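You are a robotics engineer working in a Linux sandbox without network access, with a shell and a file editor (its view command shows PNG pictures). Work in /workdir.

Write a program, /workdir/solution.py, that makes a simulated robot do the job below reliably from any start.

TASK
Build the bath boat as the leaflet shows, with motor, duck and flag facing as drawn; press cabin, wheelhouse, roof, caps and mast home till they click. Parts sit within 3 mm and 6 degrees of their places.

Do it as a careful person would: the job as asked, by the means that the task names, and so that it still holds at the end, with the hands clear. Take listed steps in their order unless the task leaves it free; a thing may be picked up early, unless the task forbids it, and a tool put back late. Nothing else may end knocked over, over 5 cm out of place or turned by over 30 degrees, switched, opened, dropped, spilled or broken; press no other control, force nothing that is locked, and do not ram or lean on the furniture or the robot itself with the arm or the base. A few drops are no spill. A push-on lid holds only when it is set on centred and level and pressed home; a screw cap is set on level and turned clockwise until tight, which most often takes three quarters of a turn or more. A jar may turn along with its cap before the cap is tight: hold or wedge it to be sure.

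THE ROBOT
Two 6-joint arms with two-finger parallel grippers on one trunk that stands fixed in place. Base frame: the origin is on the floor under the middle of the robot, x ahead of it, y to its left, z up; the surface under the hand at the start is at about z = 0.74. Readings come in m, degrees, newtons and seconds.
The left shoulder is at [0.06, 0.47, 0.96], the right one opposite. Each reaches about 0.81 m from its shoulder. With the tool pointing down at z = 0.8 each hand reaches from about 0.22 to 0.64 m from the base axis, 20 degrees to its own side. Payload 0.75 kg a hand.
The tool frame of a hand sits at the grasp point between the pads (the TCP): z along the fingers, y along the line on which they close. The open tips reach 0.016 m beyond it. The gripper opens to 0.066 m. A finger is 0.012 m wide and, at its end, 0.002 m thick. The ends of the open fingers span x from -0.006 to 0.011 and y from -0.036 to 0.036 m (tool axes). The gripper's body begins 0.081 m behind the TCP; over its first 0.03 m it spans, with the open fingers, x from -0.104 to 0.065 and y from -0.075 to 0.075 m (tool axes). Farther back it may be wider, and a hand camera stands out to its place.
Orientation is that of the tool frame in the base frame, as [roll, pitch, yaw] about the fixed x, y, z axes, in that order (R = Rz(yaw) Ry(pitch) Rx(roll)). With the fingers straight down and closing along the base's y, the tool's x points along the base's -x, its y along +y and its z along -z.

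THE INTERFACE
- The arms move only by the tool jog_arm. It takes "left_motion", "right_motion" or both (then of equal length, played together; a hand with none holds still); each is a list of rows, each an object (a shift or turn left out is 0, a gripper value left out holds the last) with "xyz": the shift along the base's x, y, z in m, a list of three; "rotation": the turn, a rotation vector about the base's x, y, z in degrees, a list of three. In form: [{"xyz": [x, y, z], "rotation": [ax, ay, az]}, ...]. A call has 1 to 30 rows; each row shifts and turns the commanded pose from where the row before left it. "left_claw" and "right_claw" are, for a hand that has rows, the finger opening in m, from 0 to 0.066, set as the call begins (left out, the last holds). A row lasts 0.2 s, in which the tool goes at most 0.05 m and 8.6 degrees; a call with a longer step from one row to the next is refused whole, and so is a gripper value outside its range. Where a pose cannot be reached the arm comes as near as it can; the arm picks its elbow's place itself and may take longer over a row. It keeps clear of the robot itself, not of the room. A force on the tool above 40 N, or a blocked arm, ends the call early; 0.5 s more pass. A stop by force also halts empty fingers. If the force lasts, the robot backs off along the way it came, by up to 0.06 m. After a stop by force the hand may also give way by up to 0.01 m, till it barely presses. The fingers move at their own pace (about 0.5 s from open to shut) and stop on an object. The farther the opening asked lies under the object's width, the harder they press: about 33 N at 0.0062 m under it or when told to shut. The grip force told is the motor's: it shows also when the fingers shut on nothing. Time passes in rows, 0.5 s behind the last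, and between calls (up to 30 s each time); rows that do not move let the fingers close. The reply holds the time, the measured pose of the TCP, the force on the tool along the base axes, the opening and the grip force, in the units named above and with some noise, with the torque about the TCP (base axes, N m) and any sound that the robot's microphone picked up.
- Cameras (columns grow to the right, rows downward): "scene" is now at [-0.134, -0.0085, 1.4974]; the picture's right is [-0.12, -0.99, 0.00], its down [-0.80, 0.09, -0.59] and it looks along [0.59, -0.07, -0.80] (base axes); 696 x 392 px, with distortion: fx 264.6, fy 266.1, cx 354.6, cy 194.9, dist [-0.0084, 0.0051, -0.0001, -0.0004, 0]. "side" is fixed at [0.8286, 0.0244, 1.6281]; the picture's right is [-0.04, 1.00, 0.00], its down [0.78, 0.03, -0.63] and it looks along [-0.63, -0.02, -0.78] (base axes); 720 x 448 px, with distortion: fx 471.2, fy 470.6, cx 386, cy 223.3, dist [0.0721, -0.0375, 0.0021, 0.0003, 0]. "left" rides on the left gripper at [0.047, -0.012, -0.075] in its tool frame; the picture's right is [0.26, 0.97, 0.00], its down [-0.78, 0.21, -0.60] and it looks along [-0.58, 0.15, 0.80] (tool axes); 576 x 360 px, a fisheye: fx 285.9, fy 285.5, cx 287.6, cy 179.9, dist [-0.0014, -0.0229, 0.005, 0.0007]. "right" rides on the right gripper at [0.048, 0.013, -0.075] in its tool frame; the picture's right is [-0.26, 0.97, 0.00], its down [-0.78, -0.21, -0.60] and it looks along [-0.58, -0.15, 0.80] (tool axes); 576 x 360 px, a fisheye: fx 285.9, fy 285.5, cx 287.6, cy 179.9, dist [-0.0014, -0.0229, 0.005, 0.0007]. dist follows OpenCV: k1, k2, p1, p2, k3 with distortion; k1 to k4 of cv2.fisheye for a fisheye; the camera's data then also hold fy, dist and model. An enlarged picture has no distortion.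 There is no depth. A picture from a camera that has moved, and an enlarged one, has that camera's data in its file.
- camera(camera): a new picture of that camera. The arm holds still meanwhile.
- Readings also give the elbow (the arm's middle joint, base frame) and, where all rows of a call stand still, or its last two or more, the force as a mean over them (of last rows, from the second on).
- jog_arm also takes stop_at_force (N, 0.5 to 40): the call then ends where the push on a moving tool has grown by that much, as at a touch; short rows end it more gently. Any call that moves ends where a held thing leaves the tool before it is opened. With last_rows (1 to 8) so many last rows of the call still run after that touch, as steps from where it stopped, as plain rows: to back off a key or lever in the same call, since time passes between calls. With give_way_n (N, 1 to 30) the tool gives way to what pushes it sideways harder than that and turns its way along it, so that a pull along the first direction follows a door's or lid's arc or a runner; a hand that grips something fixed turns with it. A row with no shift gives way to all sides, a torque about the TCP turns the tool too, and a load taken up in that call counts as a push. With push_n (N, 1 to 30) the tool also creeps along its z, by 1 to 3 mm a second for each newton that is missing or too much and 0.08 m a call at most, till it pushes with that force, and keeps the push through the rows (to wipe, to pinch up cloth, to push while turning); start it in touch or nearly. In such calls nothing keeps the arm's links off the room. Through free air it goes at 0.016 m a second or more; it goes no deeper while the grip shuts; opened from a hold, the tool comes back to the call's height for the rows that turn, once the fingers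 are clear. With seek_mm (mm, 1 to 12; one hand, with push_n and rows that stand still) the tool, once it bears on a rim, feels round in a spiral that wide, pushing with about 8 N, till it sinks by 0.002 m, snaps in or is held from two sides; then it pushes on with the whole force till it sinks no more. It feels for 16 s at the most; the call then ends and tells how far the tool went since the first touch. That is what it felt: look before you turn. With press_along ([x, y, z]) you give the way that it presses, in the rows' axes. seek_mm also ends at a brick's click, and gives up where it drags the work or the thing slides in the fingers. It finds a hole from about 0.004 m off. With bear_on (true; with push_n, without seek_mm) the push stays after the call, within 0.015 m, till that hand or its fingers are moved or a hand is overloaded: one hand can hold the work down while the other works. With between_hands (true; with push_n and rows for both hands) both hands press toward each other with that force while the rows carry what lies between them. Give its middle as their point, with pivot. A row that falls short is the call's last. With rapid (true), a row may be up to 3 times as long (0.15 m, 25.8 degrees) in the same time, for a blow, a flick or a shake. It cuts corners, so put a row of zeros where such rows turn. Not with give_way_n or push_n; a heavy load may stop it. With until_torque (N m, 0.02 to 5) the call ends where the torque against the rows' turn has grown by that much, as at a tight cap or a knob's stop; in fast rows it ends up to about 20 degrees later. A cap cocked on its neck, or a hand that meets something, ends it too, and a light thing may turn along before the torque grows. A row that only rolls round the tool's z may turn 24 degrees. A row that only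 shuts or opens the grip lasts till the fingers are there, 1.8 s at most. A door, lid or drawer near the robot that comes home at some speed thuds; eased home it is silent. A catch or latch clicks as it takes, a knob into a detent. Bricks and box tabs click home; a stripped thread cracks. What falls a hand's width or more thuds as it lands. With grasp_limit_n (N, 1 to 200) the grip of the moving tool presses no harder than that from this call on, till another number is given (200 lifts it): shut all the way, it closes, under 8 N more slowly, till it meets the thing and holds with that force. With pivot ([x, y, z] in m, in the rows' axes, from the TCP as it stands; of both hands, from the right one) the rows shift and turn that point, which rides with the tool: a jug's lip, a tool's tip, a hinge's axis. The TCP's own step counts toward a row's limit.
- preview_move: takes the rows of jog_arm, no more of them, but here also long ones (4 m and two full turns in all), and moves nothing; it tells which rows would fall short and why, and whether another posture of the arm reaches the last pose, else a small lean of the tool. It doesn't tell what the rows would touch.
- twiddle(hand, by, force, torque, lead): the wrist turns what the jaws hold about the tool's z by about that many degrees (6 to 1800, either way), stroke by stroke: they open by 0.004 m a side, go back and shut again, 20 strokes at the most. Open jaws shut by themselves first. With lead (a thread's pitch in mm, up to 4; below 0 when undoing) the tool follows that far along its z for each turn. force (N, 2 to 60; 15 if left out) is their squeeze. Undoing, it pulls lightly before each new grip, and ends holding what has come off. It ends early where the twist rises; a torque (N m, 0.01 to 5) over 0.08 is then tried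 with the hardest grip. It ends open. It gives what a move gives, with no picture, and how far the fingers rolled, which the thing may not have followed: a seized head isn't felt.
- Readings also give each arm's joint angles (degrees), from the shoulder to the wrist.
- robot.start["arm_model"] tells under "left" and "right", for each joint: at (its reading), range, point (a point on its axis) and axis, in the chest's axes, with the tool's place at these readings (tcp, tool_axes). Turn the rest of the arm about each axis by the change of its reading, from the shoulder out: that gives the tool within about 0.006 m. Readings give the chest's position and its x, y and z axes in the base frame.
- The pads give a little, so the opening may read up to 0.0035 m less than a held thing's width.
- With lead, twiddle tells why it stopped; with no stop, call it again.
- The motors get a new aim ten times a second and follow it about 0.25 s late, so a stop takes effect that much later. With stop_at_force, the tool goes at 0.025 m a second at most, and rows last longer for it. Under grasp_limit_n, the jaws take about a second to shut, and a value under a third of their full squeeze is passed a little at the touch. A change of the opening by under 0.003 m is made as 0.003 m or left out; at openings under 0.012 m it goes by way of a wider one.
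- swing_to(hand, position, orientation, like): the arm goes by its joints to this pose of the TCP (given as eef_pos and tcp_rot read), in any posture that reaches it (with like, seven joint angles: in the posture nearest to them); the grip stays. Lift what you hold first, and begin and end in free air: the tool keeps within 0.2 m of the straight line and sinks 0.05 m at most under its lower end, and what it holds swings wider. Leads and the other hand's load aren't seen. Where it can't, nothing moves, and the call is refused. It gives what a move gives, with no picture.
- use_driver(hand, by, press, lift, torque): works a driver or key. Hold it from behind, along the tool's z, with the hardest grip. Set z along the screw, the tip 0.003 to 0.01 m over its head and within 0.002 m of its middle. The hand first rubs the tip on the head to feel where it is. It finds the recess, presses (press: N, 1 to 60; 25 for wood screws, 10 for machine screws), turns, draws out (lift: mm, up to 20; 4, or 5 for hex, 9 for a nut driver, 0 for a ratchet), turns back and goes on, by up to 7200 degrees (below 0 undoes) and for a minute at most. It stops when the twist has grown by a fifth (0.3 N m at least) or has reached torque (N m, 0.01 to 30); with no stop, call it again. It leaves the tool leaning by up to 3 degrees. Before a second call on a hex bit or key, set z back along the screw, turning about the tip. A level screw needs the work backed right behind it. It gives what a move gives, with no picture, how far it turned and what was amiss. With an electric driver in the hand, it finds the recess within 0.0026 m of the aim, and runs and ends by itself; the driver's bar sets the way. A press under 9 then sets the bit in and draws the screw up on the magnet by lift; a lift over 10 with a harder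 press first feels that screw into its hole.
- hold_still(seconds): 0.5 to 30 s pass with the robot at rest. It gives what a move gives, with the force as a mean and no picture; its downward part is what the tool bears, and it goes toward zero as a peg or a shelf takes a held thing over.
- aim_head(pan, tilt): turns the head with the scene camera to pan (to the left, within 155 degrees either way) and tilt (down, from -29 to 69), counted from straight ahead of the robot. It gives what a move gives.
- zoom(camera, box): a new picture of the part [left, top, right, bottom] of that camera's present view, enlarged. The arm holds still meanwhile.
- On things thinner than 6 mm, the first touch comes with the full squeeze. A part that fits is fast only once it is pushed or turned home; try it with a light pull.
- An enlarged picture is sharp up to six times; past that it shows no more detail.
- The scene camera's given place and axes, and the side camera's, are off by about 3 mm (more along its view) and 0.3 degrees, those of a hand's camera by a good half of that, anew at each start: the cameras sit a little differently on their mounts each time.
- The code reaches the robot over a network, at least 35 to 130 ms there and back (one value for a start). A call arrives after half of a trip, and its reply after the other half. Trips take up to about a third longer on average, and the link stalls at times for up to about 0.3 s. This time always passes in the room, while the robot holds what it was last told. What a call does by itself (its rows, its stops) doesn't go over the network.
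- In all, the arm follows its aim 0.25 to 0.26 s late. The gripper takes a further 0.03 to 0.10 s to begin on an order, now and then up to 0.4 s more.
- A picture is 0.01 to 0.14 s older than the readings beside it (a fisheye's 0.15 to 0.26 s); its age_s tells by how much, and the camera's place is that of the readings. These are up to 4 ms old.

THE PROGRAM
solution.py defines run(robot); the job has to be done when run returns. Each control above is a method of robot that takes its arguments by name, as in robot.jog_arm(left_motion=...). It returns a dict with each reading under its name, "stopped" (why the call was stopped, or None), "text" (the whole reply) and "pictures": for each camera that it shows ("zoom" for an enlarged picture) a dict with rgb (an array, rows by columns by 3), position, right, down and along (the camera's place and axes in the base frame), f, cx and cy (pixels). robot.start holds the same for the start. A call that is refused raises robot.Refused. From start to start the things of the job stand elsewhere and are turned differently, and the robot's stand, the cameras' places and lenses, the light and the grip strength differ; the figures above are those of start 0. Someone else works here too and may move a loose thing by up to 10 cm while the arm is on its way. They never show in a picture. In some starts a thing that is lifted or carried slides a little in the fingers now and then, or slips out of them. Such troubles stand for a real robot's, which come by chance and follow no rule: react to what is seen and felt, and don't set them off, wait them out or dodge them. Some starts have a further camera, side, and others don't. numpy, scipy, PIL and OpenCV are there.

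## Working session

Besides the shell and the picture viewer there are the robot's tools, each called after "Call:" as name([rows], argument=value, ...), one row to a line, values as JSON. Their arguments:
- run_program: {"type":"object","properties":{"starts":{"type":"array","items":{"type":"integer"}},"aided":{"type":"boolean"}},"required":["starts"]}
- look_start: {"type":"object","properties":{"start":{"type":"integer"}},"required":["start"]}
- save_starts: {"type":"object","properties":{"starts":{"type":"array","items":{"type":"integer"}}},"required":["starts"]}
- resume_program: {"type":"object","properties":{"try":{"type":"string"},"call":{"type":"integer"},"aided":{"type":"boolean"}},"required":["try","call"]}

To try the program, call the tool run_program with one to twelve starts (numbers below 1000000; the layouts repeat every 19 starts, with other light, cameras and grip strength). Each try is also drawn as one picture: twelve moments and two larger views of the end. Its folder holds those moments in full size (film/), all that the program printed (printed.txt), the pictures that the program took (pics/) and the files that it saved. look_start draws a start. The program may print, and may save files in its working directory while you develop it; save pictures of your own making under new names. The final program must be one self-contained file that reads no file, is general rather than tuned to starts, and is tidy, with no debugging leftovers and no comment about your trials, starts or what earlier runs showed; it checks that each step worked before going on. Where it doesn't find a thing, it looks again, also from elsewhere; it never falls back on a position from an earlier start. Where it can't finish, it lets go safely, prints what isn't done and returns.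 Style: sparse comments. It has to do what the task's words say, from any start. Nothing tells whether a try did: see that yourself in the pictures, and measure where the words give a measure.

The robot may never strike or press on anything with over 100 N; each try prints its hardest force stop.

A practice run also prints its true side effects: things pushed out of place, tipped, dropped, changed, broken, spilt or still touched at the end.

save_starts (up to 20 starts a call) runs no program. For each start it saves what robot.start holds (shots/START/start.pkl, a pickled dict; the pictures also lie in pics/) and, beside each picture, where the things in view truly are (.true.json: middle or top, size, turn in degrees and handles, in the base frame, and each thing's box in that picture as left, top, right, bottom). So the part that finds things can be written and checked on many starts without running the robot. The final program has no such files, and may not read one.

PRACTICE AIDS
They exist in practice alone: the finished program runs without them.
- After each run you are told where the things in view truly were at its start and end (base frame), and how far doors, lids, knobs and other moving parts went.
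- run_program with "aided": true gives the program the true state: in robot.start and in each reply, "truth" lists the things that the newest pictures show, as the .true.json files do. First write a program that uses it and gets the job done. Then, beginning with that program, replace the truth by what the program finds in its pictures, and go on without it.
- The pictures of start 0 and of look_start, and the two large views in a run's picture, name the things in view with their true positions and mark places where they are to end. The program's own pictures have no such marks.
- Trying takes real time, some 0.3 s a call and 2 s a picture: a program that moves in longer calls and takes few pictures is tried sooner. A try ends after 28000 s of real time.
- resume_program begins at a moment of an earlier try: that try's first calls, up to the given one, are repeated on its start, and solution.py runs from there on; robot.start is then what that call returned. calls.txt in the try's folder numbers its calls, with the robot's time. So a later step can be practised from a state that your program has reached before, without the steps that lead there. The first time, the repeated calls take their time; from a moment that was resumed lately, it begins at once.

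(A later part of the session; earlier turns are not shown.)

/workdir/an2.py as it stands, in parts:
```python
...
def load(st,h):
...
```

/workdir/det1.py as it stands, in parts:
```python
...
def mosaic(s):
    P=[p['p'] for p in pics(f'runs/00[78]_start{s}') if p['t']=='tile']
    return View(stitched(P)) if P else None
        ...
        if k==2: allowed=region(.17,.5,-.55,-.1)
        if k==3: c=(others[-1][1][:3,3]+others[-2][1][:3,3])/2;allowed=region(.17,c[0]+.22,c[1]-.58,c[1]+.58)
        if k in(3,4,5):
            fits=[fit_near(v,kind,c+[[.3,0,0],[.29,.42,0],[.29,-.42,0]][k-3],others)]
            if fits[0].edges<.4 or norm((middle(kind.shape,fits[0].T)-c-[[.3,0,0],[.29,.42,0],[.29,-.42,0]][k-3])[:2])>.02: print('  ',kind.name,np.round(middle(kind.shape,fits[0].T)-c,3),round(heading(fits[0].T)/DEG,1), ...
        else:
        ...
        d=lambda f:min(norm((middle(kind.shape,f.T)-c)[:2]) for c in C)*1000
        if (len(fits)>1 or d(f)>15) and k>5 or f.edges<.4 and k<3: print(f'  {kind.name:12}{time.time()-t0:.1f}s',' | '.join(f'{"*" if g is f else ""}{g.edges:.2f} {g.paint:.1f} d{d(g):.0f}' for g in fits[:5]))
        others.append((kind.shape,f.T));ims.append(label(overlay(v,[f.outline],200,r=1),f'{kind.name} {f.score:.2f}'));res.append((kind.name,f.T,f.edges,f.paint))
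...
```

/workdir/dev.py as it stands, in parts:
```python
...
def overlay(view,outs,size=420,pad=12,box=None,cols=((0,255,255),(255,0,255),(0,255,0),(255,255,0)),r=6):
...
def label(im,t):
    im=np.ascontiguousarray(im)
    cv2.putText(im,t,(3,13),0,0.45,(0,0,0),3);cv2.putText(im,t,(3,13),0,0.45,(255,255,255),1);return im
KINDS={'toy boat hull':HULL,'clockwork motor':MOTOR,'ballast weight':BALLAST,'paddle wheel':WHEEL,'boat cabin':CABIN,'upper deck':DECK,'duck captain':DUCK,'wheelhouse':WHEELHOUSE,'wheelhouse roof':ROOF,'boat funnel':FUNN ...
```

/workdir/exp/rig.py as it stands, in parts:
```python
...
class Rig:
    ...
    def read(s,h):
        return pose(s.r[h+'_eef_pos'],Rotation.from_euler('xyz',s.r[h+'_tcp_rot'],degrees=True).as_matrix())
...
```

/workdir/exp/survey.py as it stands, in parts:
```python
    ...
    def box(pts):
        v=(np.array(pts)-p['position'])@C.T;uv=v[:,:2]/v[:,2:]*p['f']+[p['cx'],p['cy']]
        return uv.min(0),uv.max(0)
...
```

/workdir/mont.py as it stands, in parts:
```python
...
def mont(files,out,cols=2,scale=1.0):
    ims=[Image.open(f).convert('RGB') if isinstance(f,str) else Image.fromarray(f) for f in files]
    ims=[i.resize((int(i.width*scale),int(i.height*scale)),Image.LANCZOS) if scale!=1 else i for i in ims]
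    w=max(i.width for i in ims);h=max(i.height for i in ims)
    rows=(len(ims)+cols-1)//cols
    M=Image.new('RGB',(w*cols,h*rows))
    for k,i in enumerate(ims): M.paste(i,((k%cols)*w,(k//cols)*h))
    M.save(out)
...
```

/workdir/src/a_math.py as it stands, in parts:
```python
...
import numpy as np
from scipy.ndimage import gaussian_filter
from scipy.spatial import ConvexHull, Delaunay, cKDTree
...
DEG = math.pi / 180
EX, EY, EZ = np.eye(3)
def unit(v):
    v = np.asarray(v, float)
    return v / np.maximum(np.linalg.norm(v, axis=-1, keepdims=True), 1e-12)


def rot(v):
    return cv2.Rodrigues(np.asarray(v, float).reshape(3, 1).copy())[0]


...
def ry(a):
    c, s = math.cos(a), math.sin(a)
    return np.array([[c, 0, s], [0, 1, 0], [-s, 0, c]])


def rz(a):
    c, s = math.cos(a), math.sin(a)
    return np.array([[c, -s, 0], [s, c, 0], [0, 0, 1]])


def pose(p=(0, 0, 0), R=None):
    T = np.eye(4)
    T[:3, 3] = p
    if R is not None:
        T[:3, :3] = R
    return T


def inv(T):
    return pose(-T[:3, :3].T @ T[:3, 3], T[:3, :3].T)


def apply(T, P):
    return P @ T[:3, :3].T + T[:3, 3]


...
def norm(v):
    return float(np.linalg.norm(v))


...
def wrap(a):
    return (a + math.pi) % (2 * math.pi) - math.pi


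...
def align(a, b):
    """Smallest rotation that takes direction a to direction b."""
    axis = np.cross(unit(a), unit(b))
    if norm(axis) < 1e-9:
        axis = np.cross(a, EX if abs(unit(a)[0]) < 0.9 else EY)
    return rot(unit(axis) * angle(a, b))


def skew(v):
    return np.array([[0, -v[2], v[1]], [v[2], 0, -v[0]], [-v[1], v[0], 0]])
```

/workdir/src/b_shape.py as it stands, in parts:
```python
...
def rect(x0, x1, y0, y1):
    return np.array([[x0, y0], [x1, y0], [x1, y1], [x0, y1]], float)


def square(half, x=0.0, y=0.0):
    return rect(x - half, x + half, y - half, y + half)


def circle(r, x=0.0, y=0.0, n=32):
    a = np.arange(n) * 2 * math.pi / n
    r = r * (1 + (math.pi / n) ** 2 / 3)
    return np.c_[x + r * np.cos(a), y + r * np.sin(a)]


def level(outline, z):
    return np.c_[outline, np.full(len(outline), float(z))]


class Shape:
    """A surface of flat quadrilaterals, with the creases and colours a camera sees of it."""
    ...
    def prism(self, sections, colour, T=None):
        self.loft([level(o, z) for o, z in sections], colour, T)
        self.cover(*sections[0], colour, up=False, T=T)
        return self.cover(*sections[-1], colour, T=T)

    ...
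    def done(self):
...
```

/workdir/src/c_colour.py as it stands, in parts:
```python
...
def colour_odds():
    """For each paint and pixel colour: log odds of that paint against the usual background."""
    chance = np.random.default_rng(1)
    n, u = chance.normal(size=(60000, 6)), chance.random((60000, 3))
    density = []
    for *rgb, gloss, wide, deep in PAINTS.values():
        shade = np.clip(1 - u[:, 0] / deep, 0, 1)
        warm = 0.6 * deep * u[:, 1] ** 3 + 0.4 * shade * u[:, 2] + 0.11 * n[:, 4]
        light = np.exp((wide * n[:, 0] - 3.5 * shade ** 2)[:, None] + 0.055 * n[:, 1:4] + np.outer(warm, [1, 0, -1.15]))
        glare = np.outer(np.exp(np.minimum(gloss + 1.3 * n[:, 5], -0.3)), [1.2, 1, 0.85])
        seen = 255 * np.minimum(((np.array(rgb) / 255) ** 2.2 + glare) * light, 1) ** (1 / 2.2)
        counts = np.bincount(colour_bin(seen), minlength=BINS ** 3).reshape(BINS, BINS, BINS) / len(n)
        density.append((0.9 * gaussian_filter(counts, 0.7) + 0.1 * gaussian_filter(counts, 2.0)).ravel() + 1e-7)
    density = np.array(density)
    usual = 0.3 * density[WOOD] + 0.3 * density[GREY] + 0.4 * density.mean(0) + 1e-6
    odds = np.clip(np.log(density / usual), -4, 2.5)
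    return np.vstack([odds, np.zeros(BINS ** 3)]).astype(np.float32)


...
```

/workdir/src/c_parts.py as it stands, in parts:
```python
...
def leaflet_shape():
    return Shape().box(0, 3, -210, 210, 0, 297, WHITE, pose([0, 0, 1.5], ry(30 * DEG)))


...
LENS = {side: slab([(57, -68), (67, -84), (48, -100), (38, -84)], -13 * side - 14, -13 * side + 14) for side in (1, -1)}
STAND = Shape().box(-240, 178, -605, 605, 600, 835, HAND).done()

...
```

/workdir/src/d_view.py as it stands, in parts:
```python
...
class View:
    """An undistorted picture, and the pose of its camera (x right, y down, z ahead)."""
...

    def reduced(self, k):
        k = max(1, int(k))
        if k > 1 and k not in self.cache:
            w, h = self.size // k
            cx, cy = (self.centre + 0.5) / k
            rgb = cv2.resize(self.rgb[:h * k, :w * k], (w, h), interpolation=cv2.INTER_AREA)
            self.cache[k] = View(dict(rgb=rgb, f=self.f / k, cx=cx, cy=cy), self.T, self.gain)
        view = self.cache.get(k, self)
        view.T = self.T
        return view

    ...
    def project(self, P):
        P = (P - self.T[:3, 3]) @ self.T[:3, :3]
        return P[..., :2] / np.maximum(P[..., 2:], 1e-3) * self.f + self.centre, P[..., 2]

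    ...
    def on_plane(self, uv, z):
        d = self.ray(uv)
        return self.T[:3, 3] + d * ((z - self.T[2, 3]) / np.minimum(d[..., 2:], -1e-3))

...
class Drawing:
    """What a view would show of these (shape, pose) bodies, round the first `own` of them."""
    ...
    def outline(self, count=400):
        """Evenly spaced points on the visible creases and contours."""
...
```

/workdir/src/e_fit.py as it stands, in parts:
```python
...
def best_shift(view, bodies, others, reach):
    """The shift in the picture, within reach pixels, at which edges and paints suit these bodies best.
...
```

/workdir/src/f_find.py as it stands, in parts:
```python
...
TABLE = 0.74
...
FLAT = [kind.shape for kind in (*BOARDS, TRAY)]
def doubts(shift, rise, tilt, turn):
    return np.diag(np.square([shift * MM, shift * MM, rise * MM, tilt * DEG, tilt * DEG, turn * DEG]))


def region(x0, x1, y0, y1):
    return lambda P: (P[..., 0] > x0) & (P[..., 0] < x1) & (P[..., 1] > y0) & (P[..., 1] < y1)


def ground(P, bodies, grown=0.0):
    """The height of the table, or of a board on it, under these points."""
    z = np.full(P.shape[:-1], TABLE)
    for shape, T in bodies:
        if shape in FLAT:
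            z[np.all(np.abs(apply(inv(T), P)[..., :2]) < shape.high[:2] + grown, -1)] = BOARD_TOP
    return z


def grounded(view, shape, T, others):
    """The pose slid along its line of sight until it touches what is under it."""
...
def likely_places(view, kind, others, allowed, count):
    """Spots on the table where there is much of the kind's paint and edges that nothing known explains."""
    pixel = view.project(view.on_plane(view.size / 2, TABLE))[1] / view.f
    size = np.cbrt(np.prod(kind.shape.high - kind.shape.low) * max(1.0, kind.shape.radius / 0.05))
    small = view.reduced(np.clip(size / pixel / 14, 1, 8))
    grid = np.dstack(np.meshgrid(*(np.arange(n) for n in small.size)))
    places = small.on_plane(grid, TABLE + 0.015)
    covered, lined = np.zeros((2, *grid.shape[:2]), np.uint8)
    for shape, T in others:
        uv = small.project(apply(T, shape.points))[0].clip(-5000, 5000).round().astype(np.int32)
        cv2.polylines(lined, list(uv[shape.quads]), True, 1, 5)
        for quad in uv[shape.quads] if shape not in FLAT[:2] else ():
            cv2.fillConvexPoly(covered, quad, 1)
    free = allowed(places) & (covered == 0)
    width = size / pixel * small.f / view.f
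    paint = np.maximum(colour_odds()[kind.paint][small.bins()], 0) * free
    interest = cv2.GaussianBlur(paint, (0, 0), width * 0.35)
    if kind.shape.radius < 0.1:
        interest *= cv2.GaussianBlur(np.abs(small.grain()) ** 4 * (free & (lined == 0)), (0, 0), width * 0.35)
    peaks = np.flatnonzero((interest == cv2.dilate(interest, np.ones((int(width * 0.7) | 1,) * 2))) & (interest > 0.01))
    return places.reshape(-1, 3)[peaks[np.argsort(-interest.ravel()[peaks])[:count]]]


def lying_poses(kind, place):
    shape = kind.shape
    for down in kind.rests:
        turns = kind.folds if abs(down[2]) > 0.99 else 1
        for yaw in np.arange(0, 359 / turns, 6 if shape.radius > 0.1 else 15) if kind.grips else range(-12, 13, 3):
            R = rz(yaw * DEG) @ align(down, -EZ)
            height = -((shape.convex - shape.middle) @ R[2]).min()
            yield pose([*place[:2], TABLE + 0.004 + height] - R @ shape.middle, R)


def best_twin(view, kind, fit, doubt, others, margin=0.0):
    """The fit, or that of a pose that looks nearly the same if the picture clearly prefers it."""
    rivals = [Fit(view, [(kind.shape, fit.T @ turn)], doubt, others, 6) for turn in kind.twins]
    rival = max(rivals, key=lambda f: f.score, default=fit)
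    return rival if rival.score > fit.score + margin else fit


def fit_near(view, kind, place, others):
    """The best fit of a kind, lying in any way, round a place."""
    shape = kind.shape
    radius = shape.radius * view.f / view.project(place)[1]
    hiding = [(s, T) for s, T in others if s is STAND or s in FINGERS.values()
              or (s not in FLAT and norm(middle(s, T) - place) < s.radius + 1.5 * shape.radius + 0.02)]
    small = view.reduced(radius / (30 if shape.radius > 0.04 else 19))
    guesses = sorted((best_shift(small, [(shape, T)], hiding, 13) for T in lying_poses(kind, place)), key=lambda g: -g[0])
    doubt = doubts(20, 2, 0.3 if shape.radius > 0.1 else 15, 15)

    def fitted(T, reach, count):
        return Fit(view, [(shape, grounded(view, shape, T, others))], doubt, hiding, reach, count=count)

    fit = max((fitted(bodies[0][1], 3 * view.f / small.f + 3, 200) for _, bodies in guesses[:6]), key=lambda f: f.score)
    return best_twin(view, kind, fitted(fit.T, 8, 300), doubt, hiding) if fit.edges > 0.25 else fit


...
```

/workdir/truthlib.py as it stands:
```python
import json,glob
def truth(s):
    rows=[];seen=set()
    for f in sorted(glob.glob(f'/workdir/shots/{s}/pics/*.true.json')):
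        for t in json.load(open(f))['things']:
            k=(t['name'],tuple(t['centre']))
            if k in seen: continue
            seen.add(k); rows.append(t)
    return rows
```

```bash
cd /workdir; export OMP_NUM_THREADS=1 OPENBLAS_NUM_THREADS=1; cat > t.py <<'E'
from det1 import *
ims=[]
for s,kind,j in ((2,RING,0),(3,RING,0),(3,FUNNEL,0),(3,FUNNEL,1),(0,WHEELHOUSE,0),(1,BALLAST,0),(1,MAST,0)):
    v=mosaic(s);res=pickle.load(open(f'/tmp/d{s}.pkl','rb'))
    others=[(STAND,np.eye(4))]+[(BOARDS[k].shape,res[k+1][1]) for k in(0,1)]
    c=np.array([t['centre'] for t in truth(s) if KINDS[t['name']] is kind][j]);place=v.on_plane(v.project(c)[0],TABLE+.015)
    shape=kind.shape
    radius=shape.radius*v.f/v.project(place)[1]
    small=v.reduced(radius/(30 if shape.radius>0.04 else 19))
    G=sorted((best_shift(small,[(shape,T)],[],13) for T in lying_poses(kind,place)),key=lambda g:-g[0])
    uv=v.project(c)[0];box=np.r_[uv-1.8*radius,uv+1.8*radius]
    for sc,b in G[:3]:
        T=grounded(v,shape,b[0][1],others)
        o=Drawing(v,[(shape,T)]).outline()
        f=Fit(v,[(shape,T)],doubts(20,2,15,15),[],3*v.f/small.f+3,count=200)
        ims.append(label(overlay(v,[o,f.outline],260,box=box,r=8),f'{s} {kind.name} {sc:.2f} {f.edges:.2f} {f.paint:.1f} k{v.f/small.f:.0f}'))
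mont(ims,'/tmp/a.png',6)
E
python t.py
```

```text
(no output)
```

View /tmp/a.png

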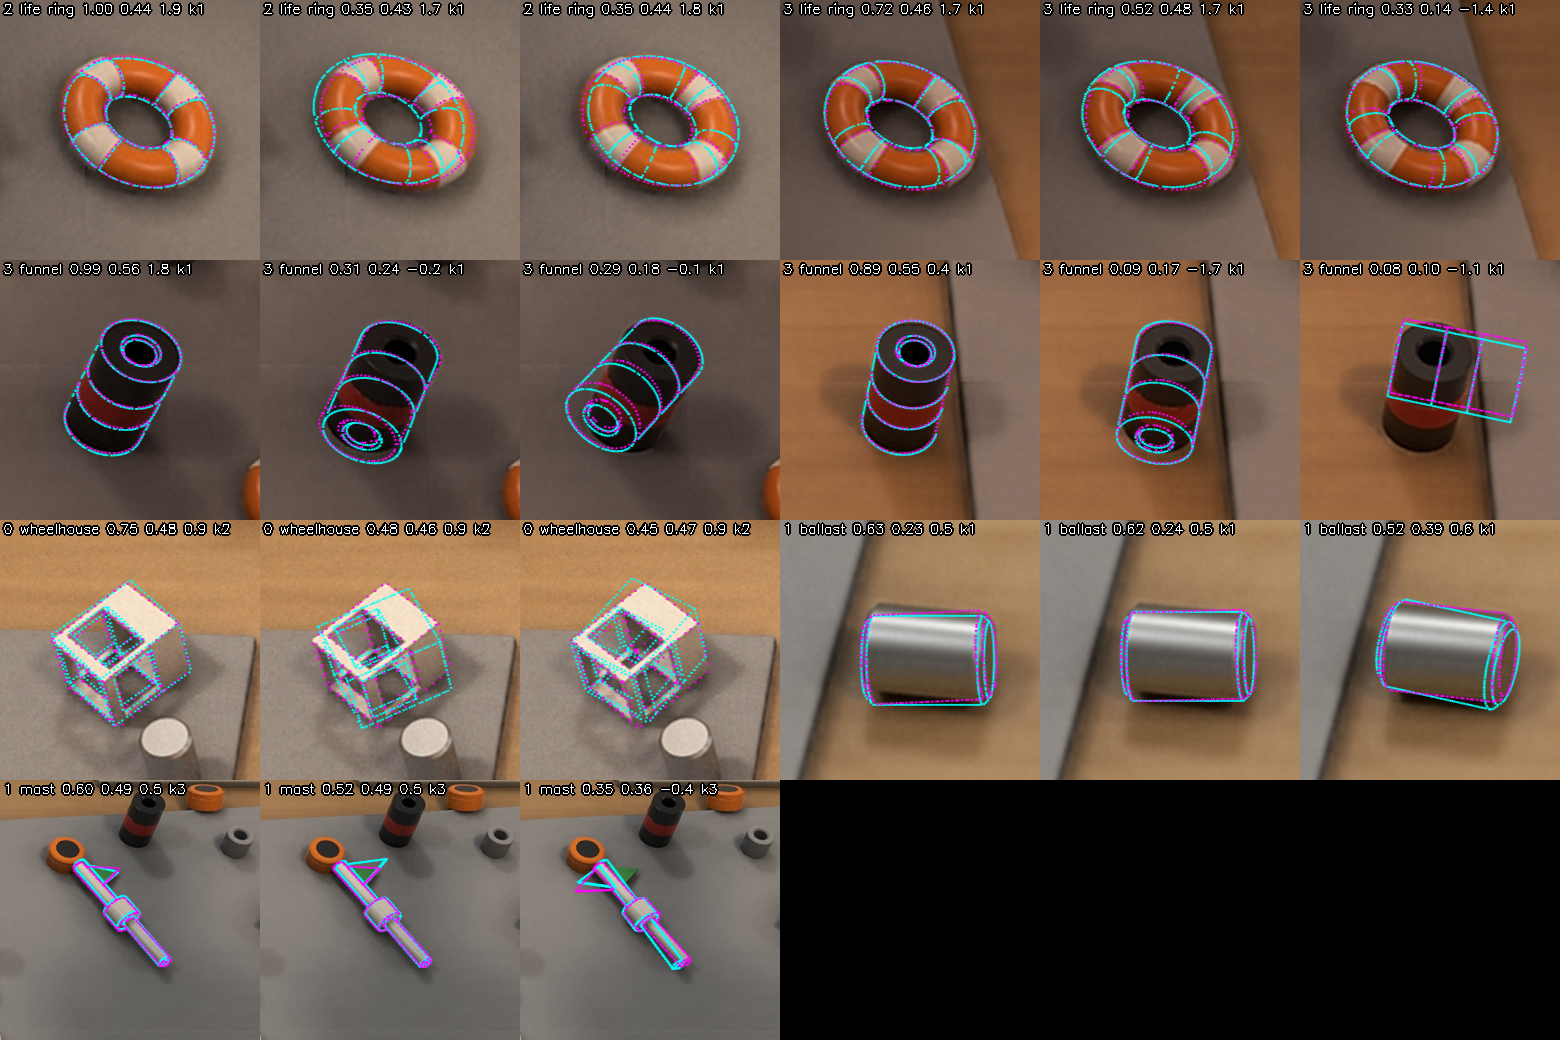

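```bash
cd /workdir; export OMP_NUM_THREADS=1 OPENBLAS_NUM_THREADS=1
python - <<'E'
p='src/d_view.py';s=open(p).read()
old=s[s.index("    def reduced(self, k):"):s.index("        view = self.cache.get(k, self)")]
s=s.replace(old,'''    def reduced(self, k):
        k = 2 ** (round(2 * math.log2(max(1, k))) / 2)
        if k > 1 and k not in self.cache:
            cx, cy = (self.centre + 0.5) / k
            rgb = cv2.resize(self.rgb, None, fx=1 / k, fy=1 / k, interpolation=cv2.INTER_AREA)
            self.cache[k] = View(dict(rgb=rgb, f=self.f / k, cx=cx, cy=cy), self.T, self.gain)
''')
open(p,'w').write(s)
p='src/c_colour.py';s=open(p).read()
s=s.replace("    usual = 0.3","    density[STEEL] += 0.25 * (density[WOOD] - density[STEEL])\n    usual = 0.3")
open(p,'w').write(s)
p='src/f_find.py';s=open(p).read()
s=s.replace('''    small = view.reduced(radius / (30 if shape.radius > 0.04 else 19))
    guesses = sorted((best_shift(small, [(shape, T)], hiding, 13) for T in lying_poses(kind, place)), key=lambda g: -g[0])
''','''    small = view.reduced(radius / (45 if shape.radius > 0.1 else 32 if shape.radius > 0.04 else 20))
    guesses = sorted((best_shift(small, [(shape, T)], hiding, 19) for T in lying_poses(kind, place)), key=lambda g: -g[0])
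''')
s=s.replace("free = allowed(places) & (covered == 0)","free = allowed(places) & (cv2.dilate(covered, np.ones((3, 3))) == 0)")
s=s.replace("cv2.polylines(lined, list(uv[shape.quads]), True, 1, 5)","cv2.polylines(lined, list(uv[shape.quads]), True, 1, 6)")
open(p,'w').write(s)
p='det1.py';s=open(p).read()
s=s.replace("allowed=region(.17,c[0]+.22,c[1]-.58,c[1]+.58)","allowed=region(c[0]-.14,c[0]+.21,c[1]-.53,c[1]+.53)")
s=s.replace("[.29,.42,0],[.29,-.42,0]","[.29,.4,0],[.29,-.4,0]").replace("fits[0].edges<.4 or","fits[0].edges<.3 or")
s=s.replace("if (len(fits)>1 or d(f)>15) and k>5 or f.edges<.4 and k<3:","if (f is not fits[0] or d(f)>13 or f.score<.55) and k>5 or f.edges<.3 and k<3:")
open(p,'w').write(s)
E
python det1.py 0 1 2 6 7 8 9 10 11 > /tmp/a.txt & python det1.py 3 4 5 12 13 14 15 17 18 > /tmp/b.txt; wait; cat /tmp/a.txt /tmp/b.txt
```

```text
0 gain 0.97 [2652  804]
  cap         0.4s 0.17 0.1 d263 | *0.64 2.0 d6
  mast        0.6s 0.10 -0.2 d612 | *0.59 1.1 d6
1 gain 1.01 [3205  971]
  board       0.1s *0.22 0.1 d15
  paddle wheel0.8s 0.13 -0.6 d729 | *0.58 2.1 d6
  cap         0.4s 0.16 0.1 d174 | 0.14 -0.0 d174 | *0.54 2.0 d0
  mast        1.7s 0.14 -0.3 d521 | 0.21 -0.6 d501 | *0.49 0.6 d1 | 0.17 -1.6 d136 | 0.06 -0.2 d338
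  wheelhouse  0.7s *0.45 0.7 d5 | 0.15 -0.4 d121 | 0.08 -1.0 d424 | 0.05 -0.2 d263
  ballast     1.0s *0.35 0.5 d6 | 0.17 0.7 d134 | 0.34 0.5 d7 | 0.15 1.0 d498 | 0.23 0.8 d473
2 gain 1.03 [2772  840]
  mast        0.7s 0.09 -0.5 d654 | *0.55 1.6 d4
  ballast     0.3s 0.21 1.0 d135 | *0.58 0.9 d4
6 gain 1.1 [2568  780]
   leaflet [ 0.3  -0.06  0.13] 0.1 0.88
  paddle wheel0.7s 0.18 -0.1 d579 | *0.61 1.9 d7
  cap         0.4s 0.15 0.3 d91 | *0.67 1.9 d8
  mast        0.7s 0.15 -0.4 d683 | *0.63 1.4 d6
  funnel      1.1s 0.48 2.0 d7 | 0.47 2.0 d7 | 0.15 -0.4 d517 | 0.18 1.3 d593 | 0.15 0.4 d31
  ballast     1.0s 0.10 1.3 d646 | *0.40 0.8 d5 | 0.12 1.3 d674 | 0.23 0.8 d81 | 0.32 0.8 d171
7 gain 0.78 [2468  750]
   leaflet [ 0.31 -0.03  0.13] -2.0 0.9
   cable tray [0.3  0.38 0.01] 0.4 0.49
  deck        0.3s 0.19 -0.4 d786 | *0.67 2.3 d5
  paddle wheel0.8s 0.08 -1.0 d713 | *0.53 1.9 d4
  cap         0.8s 0.16 -0.1 d196 | 0.18 -0.1 d193 | 0.17 -0.0 d193 | 0.16 -0.1 d196 | *0.50 1.1 d3
  mast        0.7s 0.09 0.1 d592 | *0.57 1.3 d3
8 gain 0.94 [2389  726]
   leaflet [ 0.3  -0.04  0.13] -1.0 0.86
  cap         0.6s *0.37 1.9 d13 | 0.20 -0.2 d131 | 0.18 -0.1 d132 | 0.12 -1.3 d820 | 0.19 -1.4 d690
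  mast        0.6s 0.14 -0.3 d474 | *0.67 1.6 d4
9 gain 1.11 [2821  852]
  paddle wheel1.0s 0.22 -0.5 d752 | 0.03 -2.3 d787 | *0.61 1.9 d4
  cap         0.2s 0.15 0.2 d75 | *0.72 2.0 d7
  mast        0.7s 0.07 -0.0 d572 | *0.67 1.6 d8
  funnel      0.3s 0.58 0.4 d6 | *0.62 1.2 d7
10 gain 1.17 [2994  905]
  life ring   0.2s 0.50 1.9 d11 | *0.51 1.9 d11
  mast        0.6s 0.15 -0.1 d571 | *0.63 1.4 d9
  ballast     1.0s 0.21 0.7 d827 | 0.10 0.8 d801 | 0.19 0.6 d873 | *0.19 0.9 d819 | 0.21 0.2 d272
11 gain 0.65 [2695  822]
  paddle wheel0.6s 0.07 -0.4 d703 | *0.58 2.2 d5
  life ring   0.3s *0.34 0.5 d12 | 0.14 -0.8 d918 | 0.08 -2.1 d746 | 0.04 -2.6 d146
  mast        0.9s 0.20 0.1 d547 | *0.59 0.3 d10 | 0.09 0.2 d442
  funnel      0.6s 0.15 -1.0 d624 | 0.08 0.2 d149 | 0.13 0.9 d140 | *0.58 1.7 d13
3 gain 1.13 [2641  798]
  cap         0.6s 0.18 0.5 d82 | 0.19 0.6 d82 | *0.65 1.9 d3
  mast        1.0s 0.17 -0.3 d546 | 0.07 -0.4 d599 | *0.66 1.7 d2
  wheelhouse  0.9s 0.50 1.1 d3 | *0.51 1.1 d3 | 0.08 -0.1 d109 | 0.08 -0.4 d567 | 0.11 -0.1 d380
  funnel      0.5s 0.53 0.4 d3 | 0.19 1.9 d446 | 0.16 -0.5 d476 | *0.56 1.8 d4
4 gain 0.96 [2976  900]
  cap         0.3s 0.15 -0.0 d60 | *0.72 2.0 d5
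  mast        0.7s 0.13 -0.1 d556 | *0.72 1.7 d5
5 gain 0.96 [2377  720]
   leaflet [ 0.29 -0.04  0.14] -1.5 0.87
   cable tray [0.3  0.36 0.01] -0.4 0.45
   cable tray [ 0.28 -0.45  0.01] -5.4 0.4
  paddle wheel0.9s 0.08 -0.6 d732 | *0.50 1.9 d10 | 0.03 -3.5 d641
  cap         0.2s 0.14 0.3 d60 | *0.62 1.9 d8
  mast        0.6s 0.19 0.5 d737 | *0.61 1.5 d7
  ballast     0.8s 0.24 0.7 d627 | 0.30 0.8 d132 | *0.55 0.9 d6 | 0.30 0.9 d162 | 0.20 0.8 d201
12 gain 0.87 [2616  786]
   leaflet [ 0.31 -0.03  0.13] 0.3 0.84
  paddle wheel0.6s 0.04 -0.4 d694 | *0.62 1.9 d4
  cap         0.2s 0.22 0.3 d86 | *0.71 1.9 d7
  mast        0.6s 0.13 -0.1 d422 | *0.64 1.6 d6
  funnel      0.4s 0.17 -0.5 d601 | 0.14 -0.4 d112 | *0.59 1.8 d7
13 gain 0.96 [2892  876]
   leaflet [ 0.3  -0.04  0.14] 2.1 0.86
  paddle wheel0.7s 0.09 -0.4 d590 | *0.60 2.0 d6
  mast        1.0s 0.13 0.1 d530 | 0.10 -0.3 d430 | *0.58 0.7 d7
  funnel      0.3s 0.13 -0.7 d531 | *0.60 2.0 d7
  funnel      0.3s 0.13 -0.7 d531 | *0.68 2.0 d6
14 gain 0.98 [2756  834]
  life ring   0.3s *0.18 0.3 d5 | 0.04 -2.1 d242 | 0.06 -2.5 d122 | 0.10 -1.9 d664
  mast        0.9s 0.15 0.7 d461 | 0.21 0.3 d700 | *0.52 0.5 d9
  funnel      0.6s 0.18 0.3 d364 | 0.17 -0.3 d128 | 0.08 -2.0 d644 | 0.07 -0.2 d100 | *0.65 1.8 d5
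15 gain 0.88 [2778  840]
  paddle wheel0.6s 0.06 -0.3 d763 | *0.61 1.7 d12
  mast        0.6s 0.11 0.1 d435 | *0.58 1.8 d10
17 gain 0.9 [2491  756]
  paddle wheel0.8s 0.19 -0.4 d587 | *0.54 2.1 d6
  duck        0.6s *0.27 1.5 d8
  mast        0.7s 0.08 0.6 d555 | *0.55 1.0 d5
18 gain 1.16 [2437  738]
   leaflet [ 0.31 -0.06  0.14] -1.0 0.86
   cable tray [0.29 0.38 0.01] -0.3 0.48
  motor       0.8s 0.12 -2.4 d581 | *0.55 2.0 d1
  cap         0.4s 0.18 0.6 d89 | *0.73 1.8 d4
  life ring   0.4s 0.43 1.7 d5 | *0.44 1.7 d5 | 0.07 -2.7 d173 | 0.05 -2.4 d141 | 0.09 -1.7 d735
  mast        0.7s 0.10 -0.5 d443 | *0.70 2.0 d3
  funnel      0.3s 0.19 2.0 d513 | *0.56 1.2 d5
```

```bash
cd /workdir; export OMP_NUM_THREADS=1 OPENBLAS_NUM_THREADS=1; cat > t.py <<'E'
from det1 import *
ims=[]
NK={k.name:k for k in KINDS.values()};NK.update({'leaflet':LEAFLET,'cable tray':TRAY})
def show(s,name,j=0,pad=1.8):
    v=mosaic(s);res=pickle.load(open(f'/tmp/d{s}.pkl','rb'))
    kind=NK[name]
    R=[r for r in res if r[0]==name]
    if name=='board': kind=BOARDS[j];c=R[j][1][:3,3];pad=1.2
    else: c=np.array([t['centre'] for t in truth(s) if KINDS[t['name']] is kind][j])
    r=min(R,key=lambda r:norm(r[1][:3,3]-c))
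    radius=kind.shape.radius*v.f/v.project(c)[1];uv=v.project(c)[0];box=np.r_[uv-pad*radius,uv+pad*radius]
    ims.append(label(overlay(v,[Drawing(v,[(kind.shape,r[1])]).outline()],320,box=box,r=8),f'{s} {name} {r[2]:.2f} {r[3]:.1f}'))
for a in((10,'ballast'),(8,'cap',0),(8,'cap',1),(14,'life ring'),(17,'duck'),(11,'life ring'),(5,'board',0),(5,'board',1),(1,'board',0),(7,'cap',0),(7,'cap',1),(6,'ballast')): show(*a)
mont(ims,'/tmp/a.png',4)
E
python t.py
```

```text
(no output)
```

View /tmp/a.png

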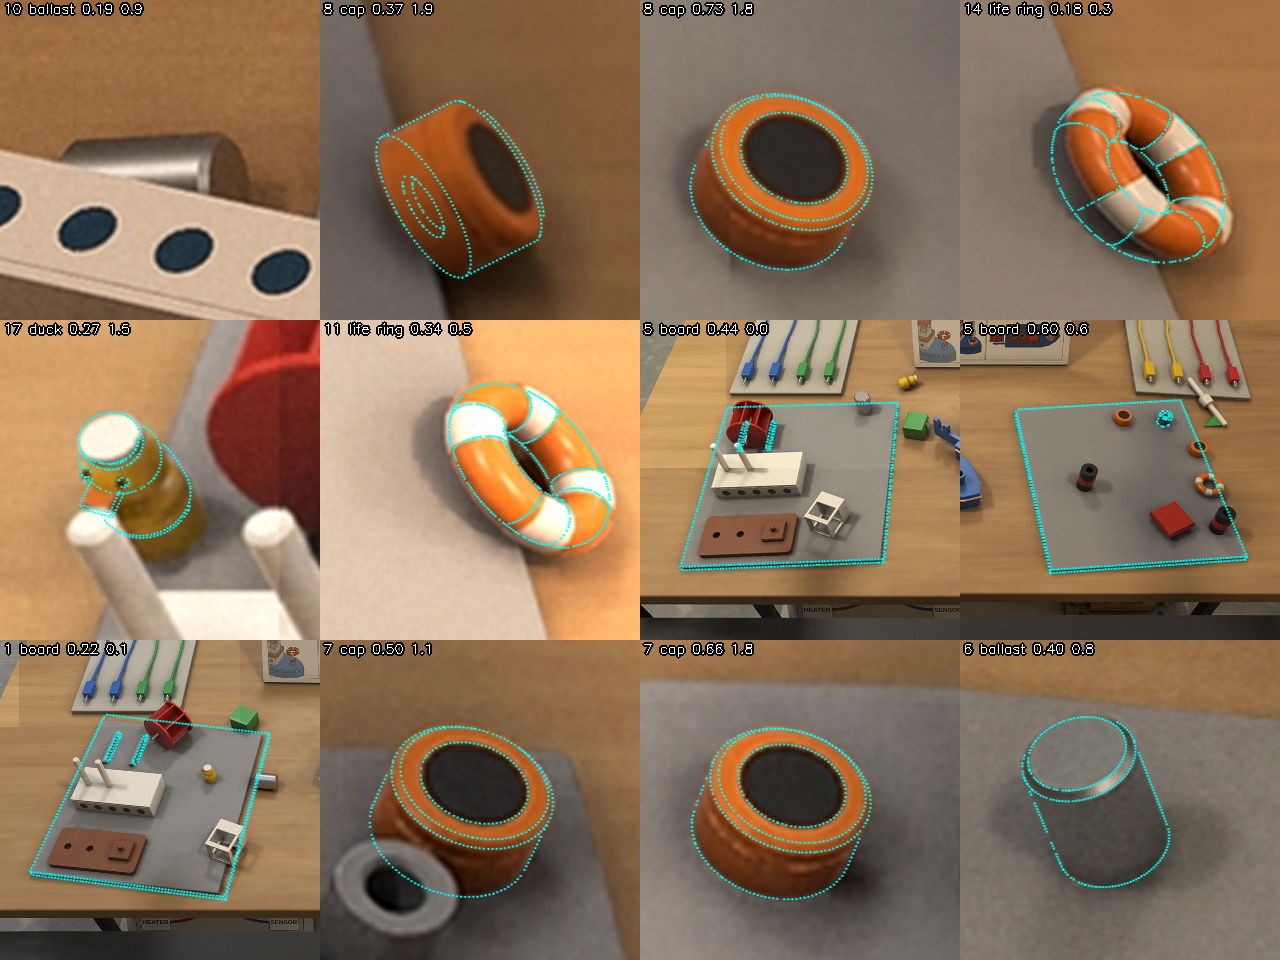

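```bash
cd /workdir; export OMP_NUM_THREADS=1 OPENBLAS_NUM_THREADS=1; df -h . | tail -1; du -sh runs; ls runs/007_start0 runs/007_start0/pics | head -20
python - <<'E'
p='src/f_find.py';s=open(p).read()
old=s[s.index("def lying_poses"):s.index("def best_twin")]
s=s.replace(old,'''def lying_poses(kind, place, others):
    shape = kind.shape
    round_it = level(circle(0.025, n=16), 0)
    slope = ground(place + round_it, others) @ np.cross(round_it, EZ)
    leans = [rot(unit(slope) * a * DEG) for a in (0, 15, 30)[:3 if norm(slope) > 1e-6 and shape.radius < 0.03 else 1]]
    for down in kind.rests:
        upright = abs(down[2]) > 0.99
        yaws = np.arange(0, 359 / (kind.folds if upright else 1), 6 if shape.radius > 0.1 else 15)
        for yaw, lean in itertools.product(yaws if kind.grips else range(-12, 13, 3), leans if upright else leans[:1]):
            R = lean @ rz(yaw * DEG) @ align(down, -EZ)
            height = -((shape.convex - shape.middle) @ R[2]).min()
            yield pose([*place[:2], TABLE + 0.004 + height] - R @ shape.middle, R)


''')
s=s.replace("lying_poses(kind, place))","lying_poses(kind, place, others))")
s=s.replace("    small = view.reduced(radius / (45","    if shape in FLAT:\n        hiding.append((TABLE_TOP, np.eye(4)))\n    small = view.reduced(radius / (45")
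open(p,'w').write(s)
p='src/c_parts.py';s=open(p).read()
s=s.replace("STAND = Shape()","TABLE_TOP = Shape().box(0, 1200, -1000, 1000, 700, 739, WOOD).done()\nSTAND = Shape()")
s=s.replace('''    return Shape().box(0, 3, -210, 210, 0, 297, WHITE, pose([0, 0, 1.5], ry(30 * DEG)))''','''    return Shape().prism([(rect(0, 3, -210, 210), z) for z in range(0, 298, 27)], WHITE, pose([0, 0, 1.5], ry(30 * DEG)))''')
open(p,'w').write(s)
E
python det1.py 1 8 14 > /tmp/a.txt & python det1.py 11 2 5 > /tmp/b.txt; wait; cat /tmp/a.txt /tmp/b.txt; python - <<'E'
import pickle,numpy as np
s=pickle.load(open('/workdir/shots/0/start.pkl','rb'))
print(s['arm_model']['left']['range']); print(s['pictures']['left'].keys()); print({k:v for k,v in s['pictures']['left'].items() if k!='rgb'})
L=pickle.load(open('/workdir/runs/007_start0/log.pkl','rb'))
print([e for e in L if e[0]=='jog'][-1][-1]['text'])
E
```

```text
/dev/vda        252G  2.8G   79G   4% /
1.3G	runs
runs/007_start0:
calls.txt
film
film.png
log.pkl
pics
printed.txt
solution.py

runs/007_start0/pics:
000_left.json
000_left.png
000_right.json
000_right.png
000_scene.json
000_scene.png
000_side.json
000_side.png
007_scene.json
007_scene.png
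1 gain 1.01 [3205  971]
  board       0.1s *0.23 0.1 d15
  board       0.1s *0.28 0.6 d540
   leaflet [ 0.31 -0.02  0.12] -1.2 0.87
  paddle wheel0.7s 0.13 -0.6 d729 | *0.58 2.1 d6
  cap         0.4s 0.18 0.0 d175 | 0.19 0.1 d175 | 0.09 -1.6 d105 | *0.53 2.0 d0
  life ring   0.3s 0.48 1.9 d1 | *0.48 1.9 d1 | 0.05 -2.1 d80
  mast        1.3s 0.14 -0.3 d521 | 0.21 -0.6 d501 | *0.49 0.6 d1 | 0.14 -1.4 d136 | 0.06 -0.2 d338
  wheelhouse  0.5s *0.45 0.7 d5 | 0.15 -0.4 d121 | 0.08 -0.9 d428 | 0.05 -0.2 d263
  ballast     0.8s *0.29 0.5 d5 | 0.17 0.7 d134 | 0.15 1.0 d498 | 0.19 0.6 d482 | 0.23 0.8 d473
8 gain 0.94 [2389  726]
   leaflet [ 0.3  -0.04  0.13] -1.1 0.85
  mast        0.5s 0.14 -0.3 d474 | *0.67 1.6 d4
14 gain 0.98 [2756  834]
  mast        0.8s 0.15 0.7 d461 | 0.21 0.3 d700 | *0.52 0.5 d9
  funnel      0.6s 0.18 0.3 d364 | 0.17 -0.3 d128 | 0.08 -2.0 d644 | 0.07 -0.2 d100 | *0.65 1.8 d5
11 gain 0.65 [2695  822]
  paddle wheel0.6s 0.07 -0.4 d703 | *0.58 2.2 d5
  life ring   0.3s *0.34 0.5 d12 | 0.14 -0.8 d918 | 0.08 -2.1 d746 | 0.04 -2.6 d146
  mast        0.8s 0.20 0.1 d547 | *0.59 0.3 d10 | 0.09 0.2 d442
  funnel      0.3s 0.15 -1.0 d624 | 0.08 0.2 d149 | *0.59 1.7 d13
2 gain 1.03 [2772  840]
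  mast        0.5s 0.09 -0.5 d654 | *0.55 1.6 d4
  ballast     0.2s 0.21 1.0 d135 | *0.58 0.9 d4
5 gain 0.96 [2377  720]
   leaflet [ 0.29 -0.04  0.14] -1.5 0.87
   cable tray [0.3  0.36 0.01] -0.3 0.45
   cable tray [ 0.28 -0.45  0.01] -5.4 0.4
  paddle wheel0.9s 0.08 -0.6 d732 | *0.50 1.9 d10 | 0.03 -3.5 d641
  cap         0.2s 0.14 0.3 d60 | *0.62 1.9 d8
  mast        0.5s 0.19 0.5 d737 | *0.61 1.5 d7
  ballast     0.8s 0.24 0.7 d627 | 0.23 0.7 d131 | *0.54 0.9 d6 | 0.30 0.9 d162 | 0.20 0.8 d201
[[-175.0, 175.0], [-104.0, 70.0], [0.0, 0.0], [2.0, 178.0], [-175.0, 175.0], [-105.0, 126.0], [-175.0, 175.0]]
dict_keys(['position', 'right', 'down', 'along', 'f', 'cx', 'cy', 'fy', 'dist', 'model', 'age_s', 'rgb'])
{'position': array([0.302 , 0.2163, 1.1367]), 'right': array([-0.2541,  0.9671,  0.01  ]), 'down': array([0.7812, 0.1991, 0.5917]), 'along': array([ 0.5702,  0.1582, -0.8061]), 'f': 285.9, 'cx': 287.6, 'cy': 179.9, 'fy': 285.5, 'dist': array([-0.0014, -0.0229,  0.005 ,  0.0007]), 'model': 'fisheye', 'age_s': 0.193}
time_s: 6.6
left_eef_pos: [0.2537, 0.4576, 1.0827]
left_tcp_rot: [-179.5, -0.1, 179.9]
left_contact_force: [6.5, -2.2, 2.3]
left_wrist_torque: [0.1, -0.17, 0.04]
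left_width: 0.0659
left_finger_force: 0.1
left_joint angles: [3.1, -31.0, 0.0, 114.4, 0.5, 96.7, 3.1]
left_elbow: [-0.043, 0.4763, 1.248]
right_eef_pos: [0.2538, -0.462, 1.0882]
right_tcp_rot: [179.2, -0.7, 180.0]
right_contact_force: [7.1, 0.3, 6.9]
right_wrist_torque: [-0.08, 0.24, -0.06]
right_width: 0.0659
right_finger_force: 0.0
right_joint angles: [1.5, -30.5, 0.0, 113.0, 0.8, 98.2, 1.5]
right_elbow: [-0.0411, -0.473, 1.249]
right joints allow a turn about the tool's z of: [170.0, -170.0]
chest position: [-0.0001, 0.0001, 0.9601]
chest axes: [[1.0, 0.0, 0.0], [0.0, 1.0, 0.0], [0.0, 0.0, 1.0]]
head pan, tilt: [-6.7, 53.6]
```

```bash
cd /workdir; export OMP_NUM_THREADS=1 OPENBLAS_NUM_THREADS=1
cat > src/k_kin.py <<'E'


# ---------------------------------------------------------------- the arms' geometry

class Kinematics:
    """Closed-form model of one arm: waist, shoulder, elbow and a three-axis wrist."""

    def __init__(self, model, chest):
        used = [0, 1, 3, 4, 5, 6]
        points = np.array(model["point"])[used]
        self.shoulder = points[1] + np.round(chest, 3)
        side = float(np.sign(model["axis"][0][2]))
        self.signs = np.array([side, 1, 1, side, 1, side])
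        limits = np.radians(np.array(model["range"])[used]) * self.signs[:, None]
        self.low, self.high = limits.min(1), limits.max(1)
        upper = points[2] - points[1]
        self.upper = norm(upper)
        out = rz(side * model["at"][0] * DEG) @ EX
        self.crook = math.atan2(upper @ out, upper[2]) - model["at"][1] * DEG
        self.fore = norm(points[4] - points[2])
        self.hand = norm(np.array(model["tcp"]) - points[4])

    def chain(self, q):
        R0 = rz(q[0])
        R2 = R0 @ ry(q[1] + q[2])
        R3 = R2 @ rz(q[3])
        R = R3 @ ry(q[4]) @ rz(q[5])
        elbow = self.shoulder + self.upper * (R0 @ ry(q[1] + self.crook))[:, 2]
        wrist = elbow + self.fore * R2[:, 2]
        axes = np.array([EZ, R0[:, 1], R0[:, 1], R2[:, 2], R3[:, 1], R[:, 2]])
        points = np.array([self.shoulder, self.shoulder, elbow, wrist, wrist, wrist])
        return pose(wrist + self.hand * R[:, 2], R), axes, points

    def forward(self, q):
        return self.chain(q)[0]

    def jacobian(self, q):
        T, axes, points = self.chain(q)
        return np.vstack([np.cross(axes, T[:3, 3] - points).T, axes.T])

    def solve(self, T):
        """Joint angles for any number of tool poses; out of reach, the elbow is straight."""
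        x, y, z = np.moveaxis(T[..., :3, 3] - self.hand * T[..., :3, 2] - self.shoulder, -1, 0)
        c = np.clip((x * x + y * y + z * z - self.upper ** 2 - self.fore ** 2) / (2 * self.upper * self.fore), -1, 1)
        waist, bend = np.arctan2(y, x), np.arccos(c)
        lean = np.arctan2(np.hypot(x, y), z) - np.arctan2(self.fore * np.sin(bend), self.upper + self.fore * c)
        cw, sw, cp, sp = np.cos(waist), np.sin(waist), np.cos(lean + bend), np.sin(lean + bend)
        forearm = np.stack([cw * cp, sw * cp, -sp, -sw, cw, 0 * c, cw * sp, sw * sp, cp], -1)
        W = forearm.reshape(*c.shape, 3, 3) @ T[..., :3, :3]
        return np.stack([waist, lean - self.crook, bend + self.crook, np.arctan2(W[..., 1, 2], W[..., 0, 2]),
                         np.arccos(W[..., 2, 2].clip(-1, 1)), np.arctan2(W[..., 2, 1], -W[..., 2, 0])], -1)

    def nearest(self, T, near):
        q = self.solve(T)
        other = q + [0, 0, 0, math.pi, -2 * q[4], math.pi]
        return min((near + wrap(v - near) for v in (q, other)), key=lambda v: norm(v - near))
E
cat > src/l_belief.py <<'E'


# ---------------------------------------------------------------- what is believed to be where

def lever(p):
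    """Takes a motion (shift of the origin, turn) to the same motion told at the point p."""
    M = np.eye(6)
    M[:3, 3:] = -skew(p)
    return M


class Belief:
    """A Kalman filter over the errors of all frames: the arms' joints, the cameras and the things."""

    def __init__(self):
        self.frames, self.P = [], np.zeros((0, 0))

    def add(self, frame, doubt):
        self.frames.append(frame)
        self.P = block_diag(self.P, doubt)
        return slice(len(self.P) - 6, len(self.P))

    def shift(self, x):
        for frame in self.frames:
            frame.correct(x[frame.slot])

    def observe(self, H, residual, spread):
        gain = self.P @ H.T @ np.linalg.inv(H @ self.P @ H.T + np.diag(np.square(spread)))
        self.shift(gain @ residual)
        self.narrow(gain @ H @ self.P)

    def absorb(self, H, doubt, fit, final=True):
        gain = self.P @ H.T @ np.linalg.inv(doubt)
        self.shift(gain @ fit.change)
        if final:
            self.narrow(gain @ (doubt - np.linalg.inv(fit.information + np.linalg.inv(doubt))) @ gain.T)

    def narrow(self, gained):
        self.P -= (gained + gained.T) / 2


class Frame:
    """A pose within its parent, whose error is a shift of its pivot and a turn about that, in the parent's axes."""

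    def __init__(self, belief, local, doubt, parent=None, pivot=(0, 0, 0)):
        self.belief, self.local, self.parent, self.pivot = belief, local, parent, np.array(pivot, float)
        self.slot = belief.add(self, doubt)

    @property
    def T(self):
        return self.parent.T @ self.local if self.parent else self.local

    def own_jacobian(self):
        R = self.parent.T[:3, :3] if self.parent else np.eye(3)
        return lever(-apply(self.T, self.pivot)) @ block_diag(R, R)

    def jacobian(self):
        J = self.parent.jacobian() if self.parent else np.zeros((6, len(self.belief.P)))
        J[:, self.slot] = self.own_jacobian()
        return J

    def correct(self, error):
        p = apply(self.local, self.pivot)
        self.local = pose(p + error[:3], rot(error[3:])) @ pose(-p) @ self.local

    def relative_to(self, other):
        return lever(apply(self.T, self.pivot)) @ (self.jacobian() - (other.jacobian() if other else 0))

    def loosen(self, doubt):
        self.belief.P[self.slot, self.slot] += doubt

    def reset(self, T, doubt, parent=None):
        self.parent, self.local = parent, inv(parent.T) @ T if parent else T
        P = self.belief.P
        P[self.slot], P[:, self.slot] = 0, 0
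        self.loosen(doubt)

    def hand_over(self, parent):
        T, J = self.T, self.jacobian() - (parent.jacobian() if parent else 0)
        self.parent, self.local = parent, inv(parent.T) @ T if parent else T
        A = np.eye(len(self.belief.P))
        A[self.slot] = np.linalg.solve(self.own_jacobian(), J)
        self.belief.P = A @ self.belief.P @ A.T


class Tool(Frame):
    """A hand's true pose: the joint readings plus an offset each, on a base that stands a little off."""

    def __init__(self, belief, kin):
        self.kin, self.q, self.offsets = kin, np.zeros(6), np.zeros(6)
        base = Frame(belief, np.eye(4), doubts(2, 2, 0.5, 1), pivot=kin.shoulder)
        super().__init__(belief, np.eye(4), np.diag(np.square(np.array([1, 1.2, 1.5, 2.5, 2.5, 2.5]) * DEG)), base)

    def read(self, q):
        self.loosen(np.eye(6) * (0.035 * DEG) ** 2 * norm(q - self.q) / (30 * DEG))
        self.q = q
        self.local = self.kin.forward(q + self.offsets)

    def own_jacobian(self):
        _, axes, points = self.kin.chain(self.q + self.offsets)
        axes, points = axes @ self.parent.T[:3, :3].T, apply(self.parent.T, points)
        return np.vstack([np.cross(points, axes).T, axes.T])

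    def correct(self, error):
        self.offsets = self.offsets + error
        self.local = self.kin.forward(self.q + self.offsets)

    def at(self, q):
        return self.parent.T @ self.kin.forward(q + self.offsets)

    def joints_for(self, T):
        return self.kin.solve(inv(self.parent.T) @ T) - self.offsets


class Thing(Frame):
    def __init__(self, belief, kind):
        super().__init__(belief, np.eye(4), np.eye(6), pivot=kind.shape.middle)
        self.kind, self.shape, self.name = kind, kind.shape, kind.name
        self.known = self.rested = self.built = False

    @property
    def body(self):
        return self.shape, self.T

    @property
    def middle(self):
        return middle(self.shape, self.T)
E
sed -i 's/^from scipy.ndimage import gaussian_filter/from scipy.linalg import block_diag\nfrom scipy.ndimage import gaussian_filter/' src/a_math.py
sed -i 's/doubt = doubts(20, 2, 0.3 if shape.radius > 0.1 else 15, 15)/doubt = doubts(20, 6, 0.6, 15) if shape.radius > 0.1 else doubts(20, 2, 15, 15)/' src/f_find.py
python det1.py 1
```

```text
1 gain 1.01 [3205  971]
   leaflet [ 0.31 -0.02  0.13] -1.1 0.87
  paddle wheel0.7s 0.13 -0.6 d729 | *0.58 2.1 d6
  cap         0.4s 0.18 0.1 d175 | 0.17 0.1 d175 | *0.55 2.0 d1
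  life ring   0.3s 0.48 1.9 d1 | *0.48 1.9 d1 | 0.05 -2.1 d67
  mast        1.7s 0.13 -0.5 d503 | 0.21 -1.0 d485 | *0.49 0.6 d1 | 0.15 -1.3 d134 | 0.06 -0.5 d342
  wheelhouse  0.7s *0.44 0.7 d5 | 0.15 -0.5 d120 | 0.08 -0.9 d428 | 0.06 -0.2 d263
  ballast     0.9s *0.30 0.6 d6 | 0.17 0.7 d134 | 0.15 1.0 d498 | 0.23 0.8 d473 | 0.13 -0.2 d474
```

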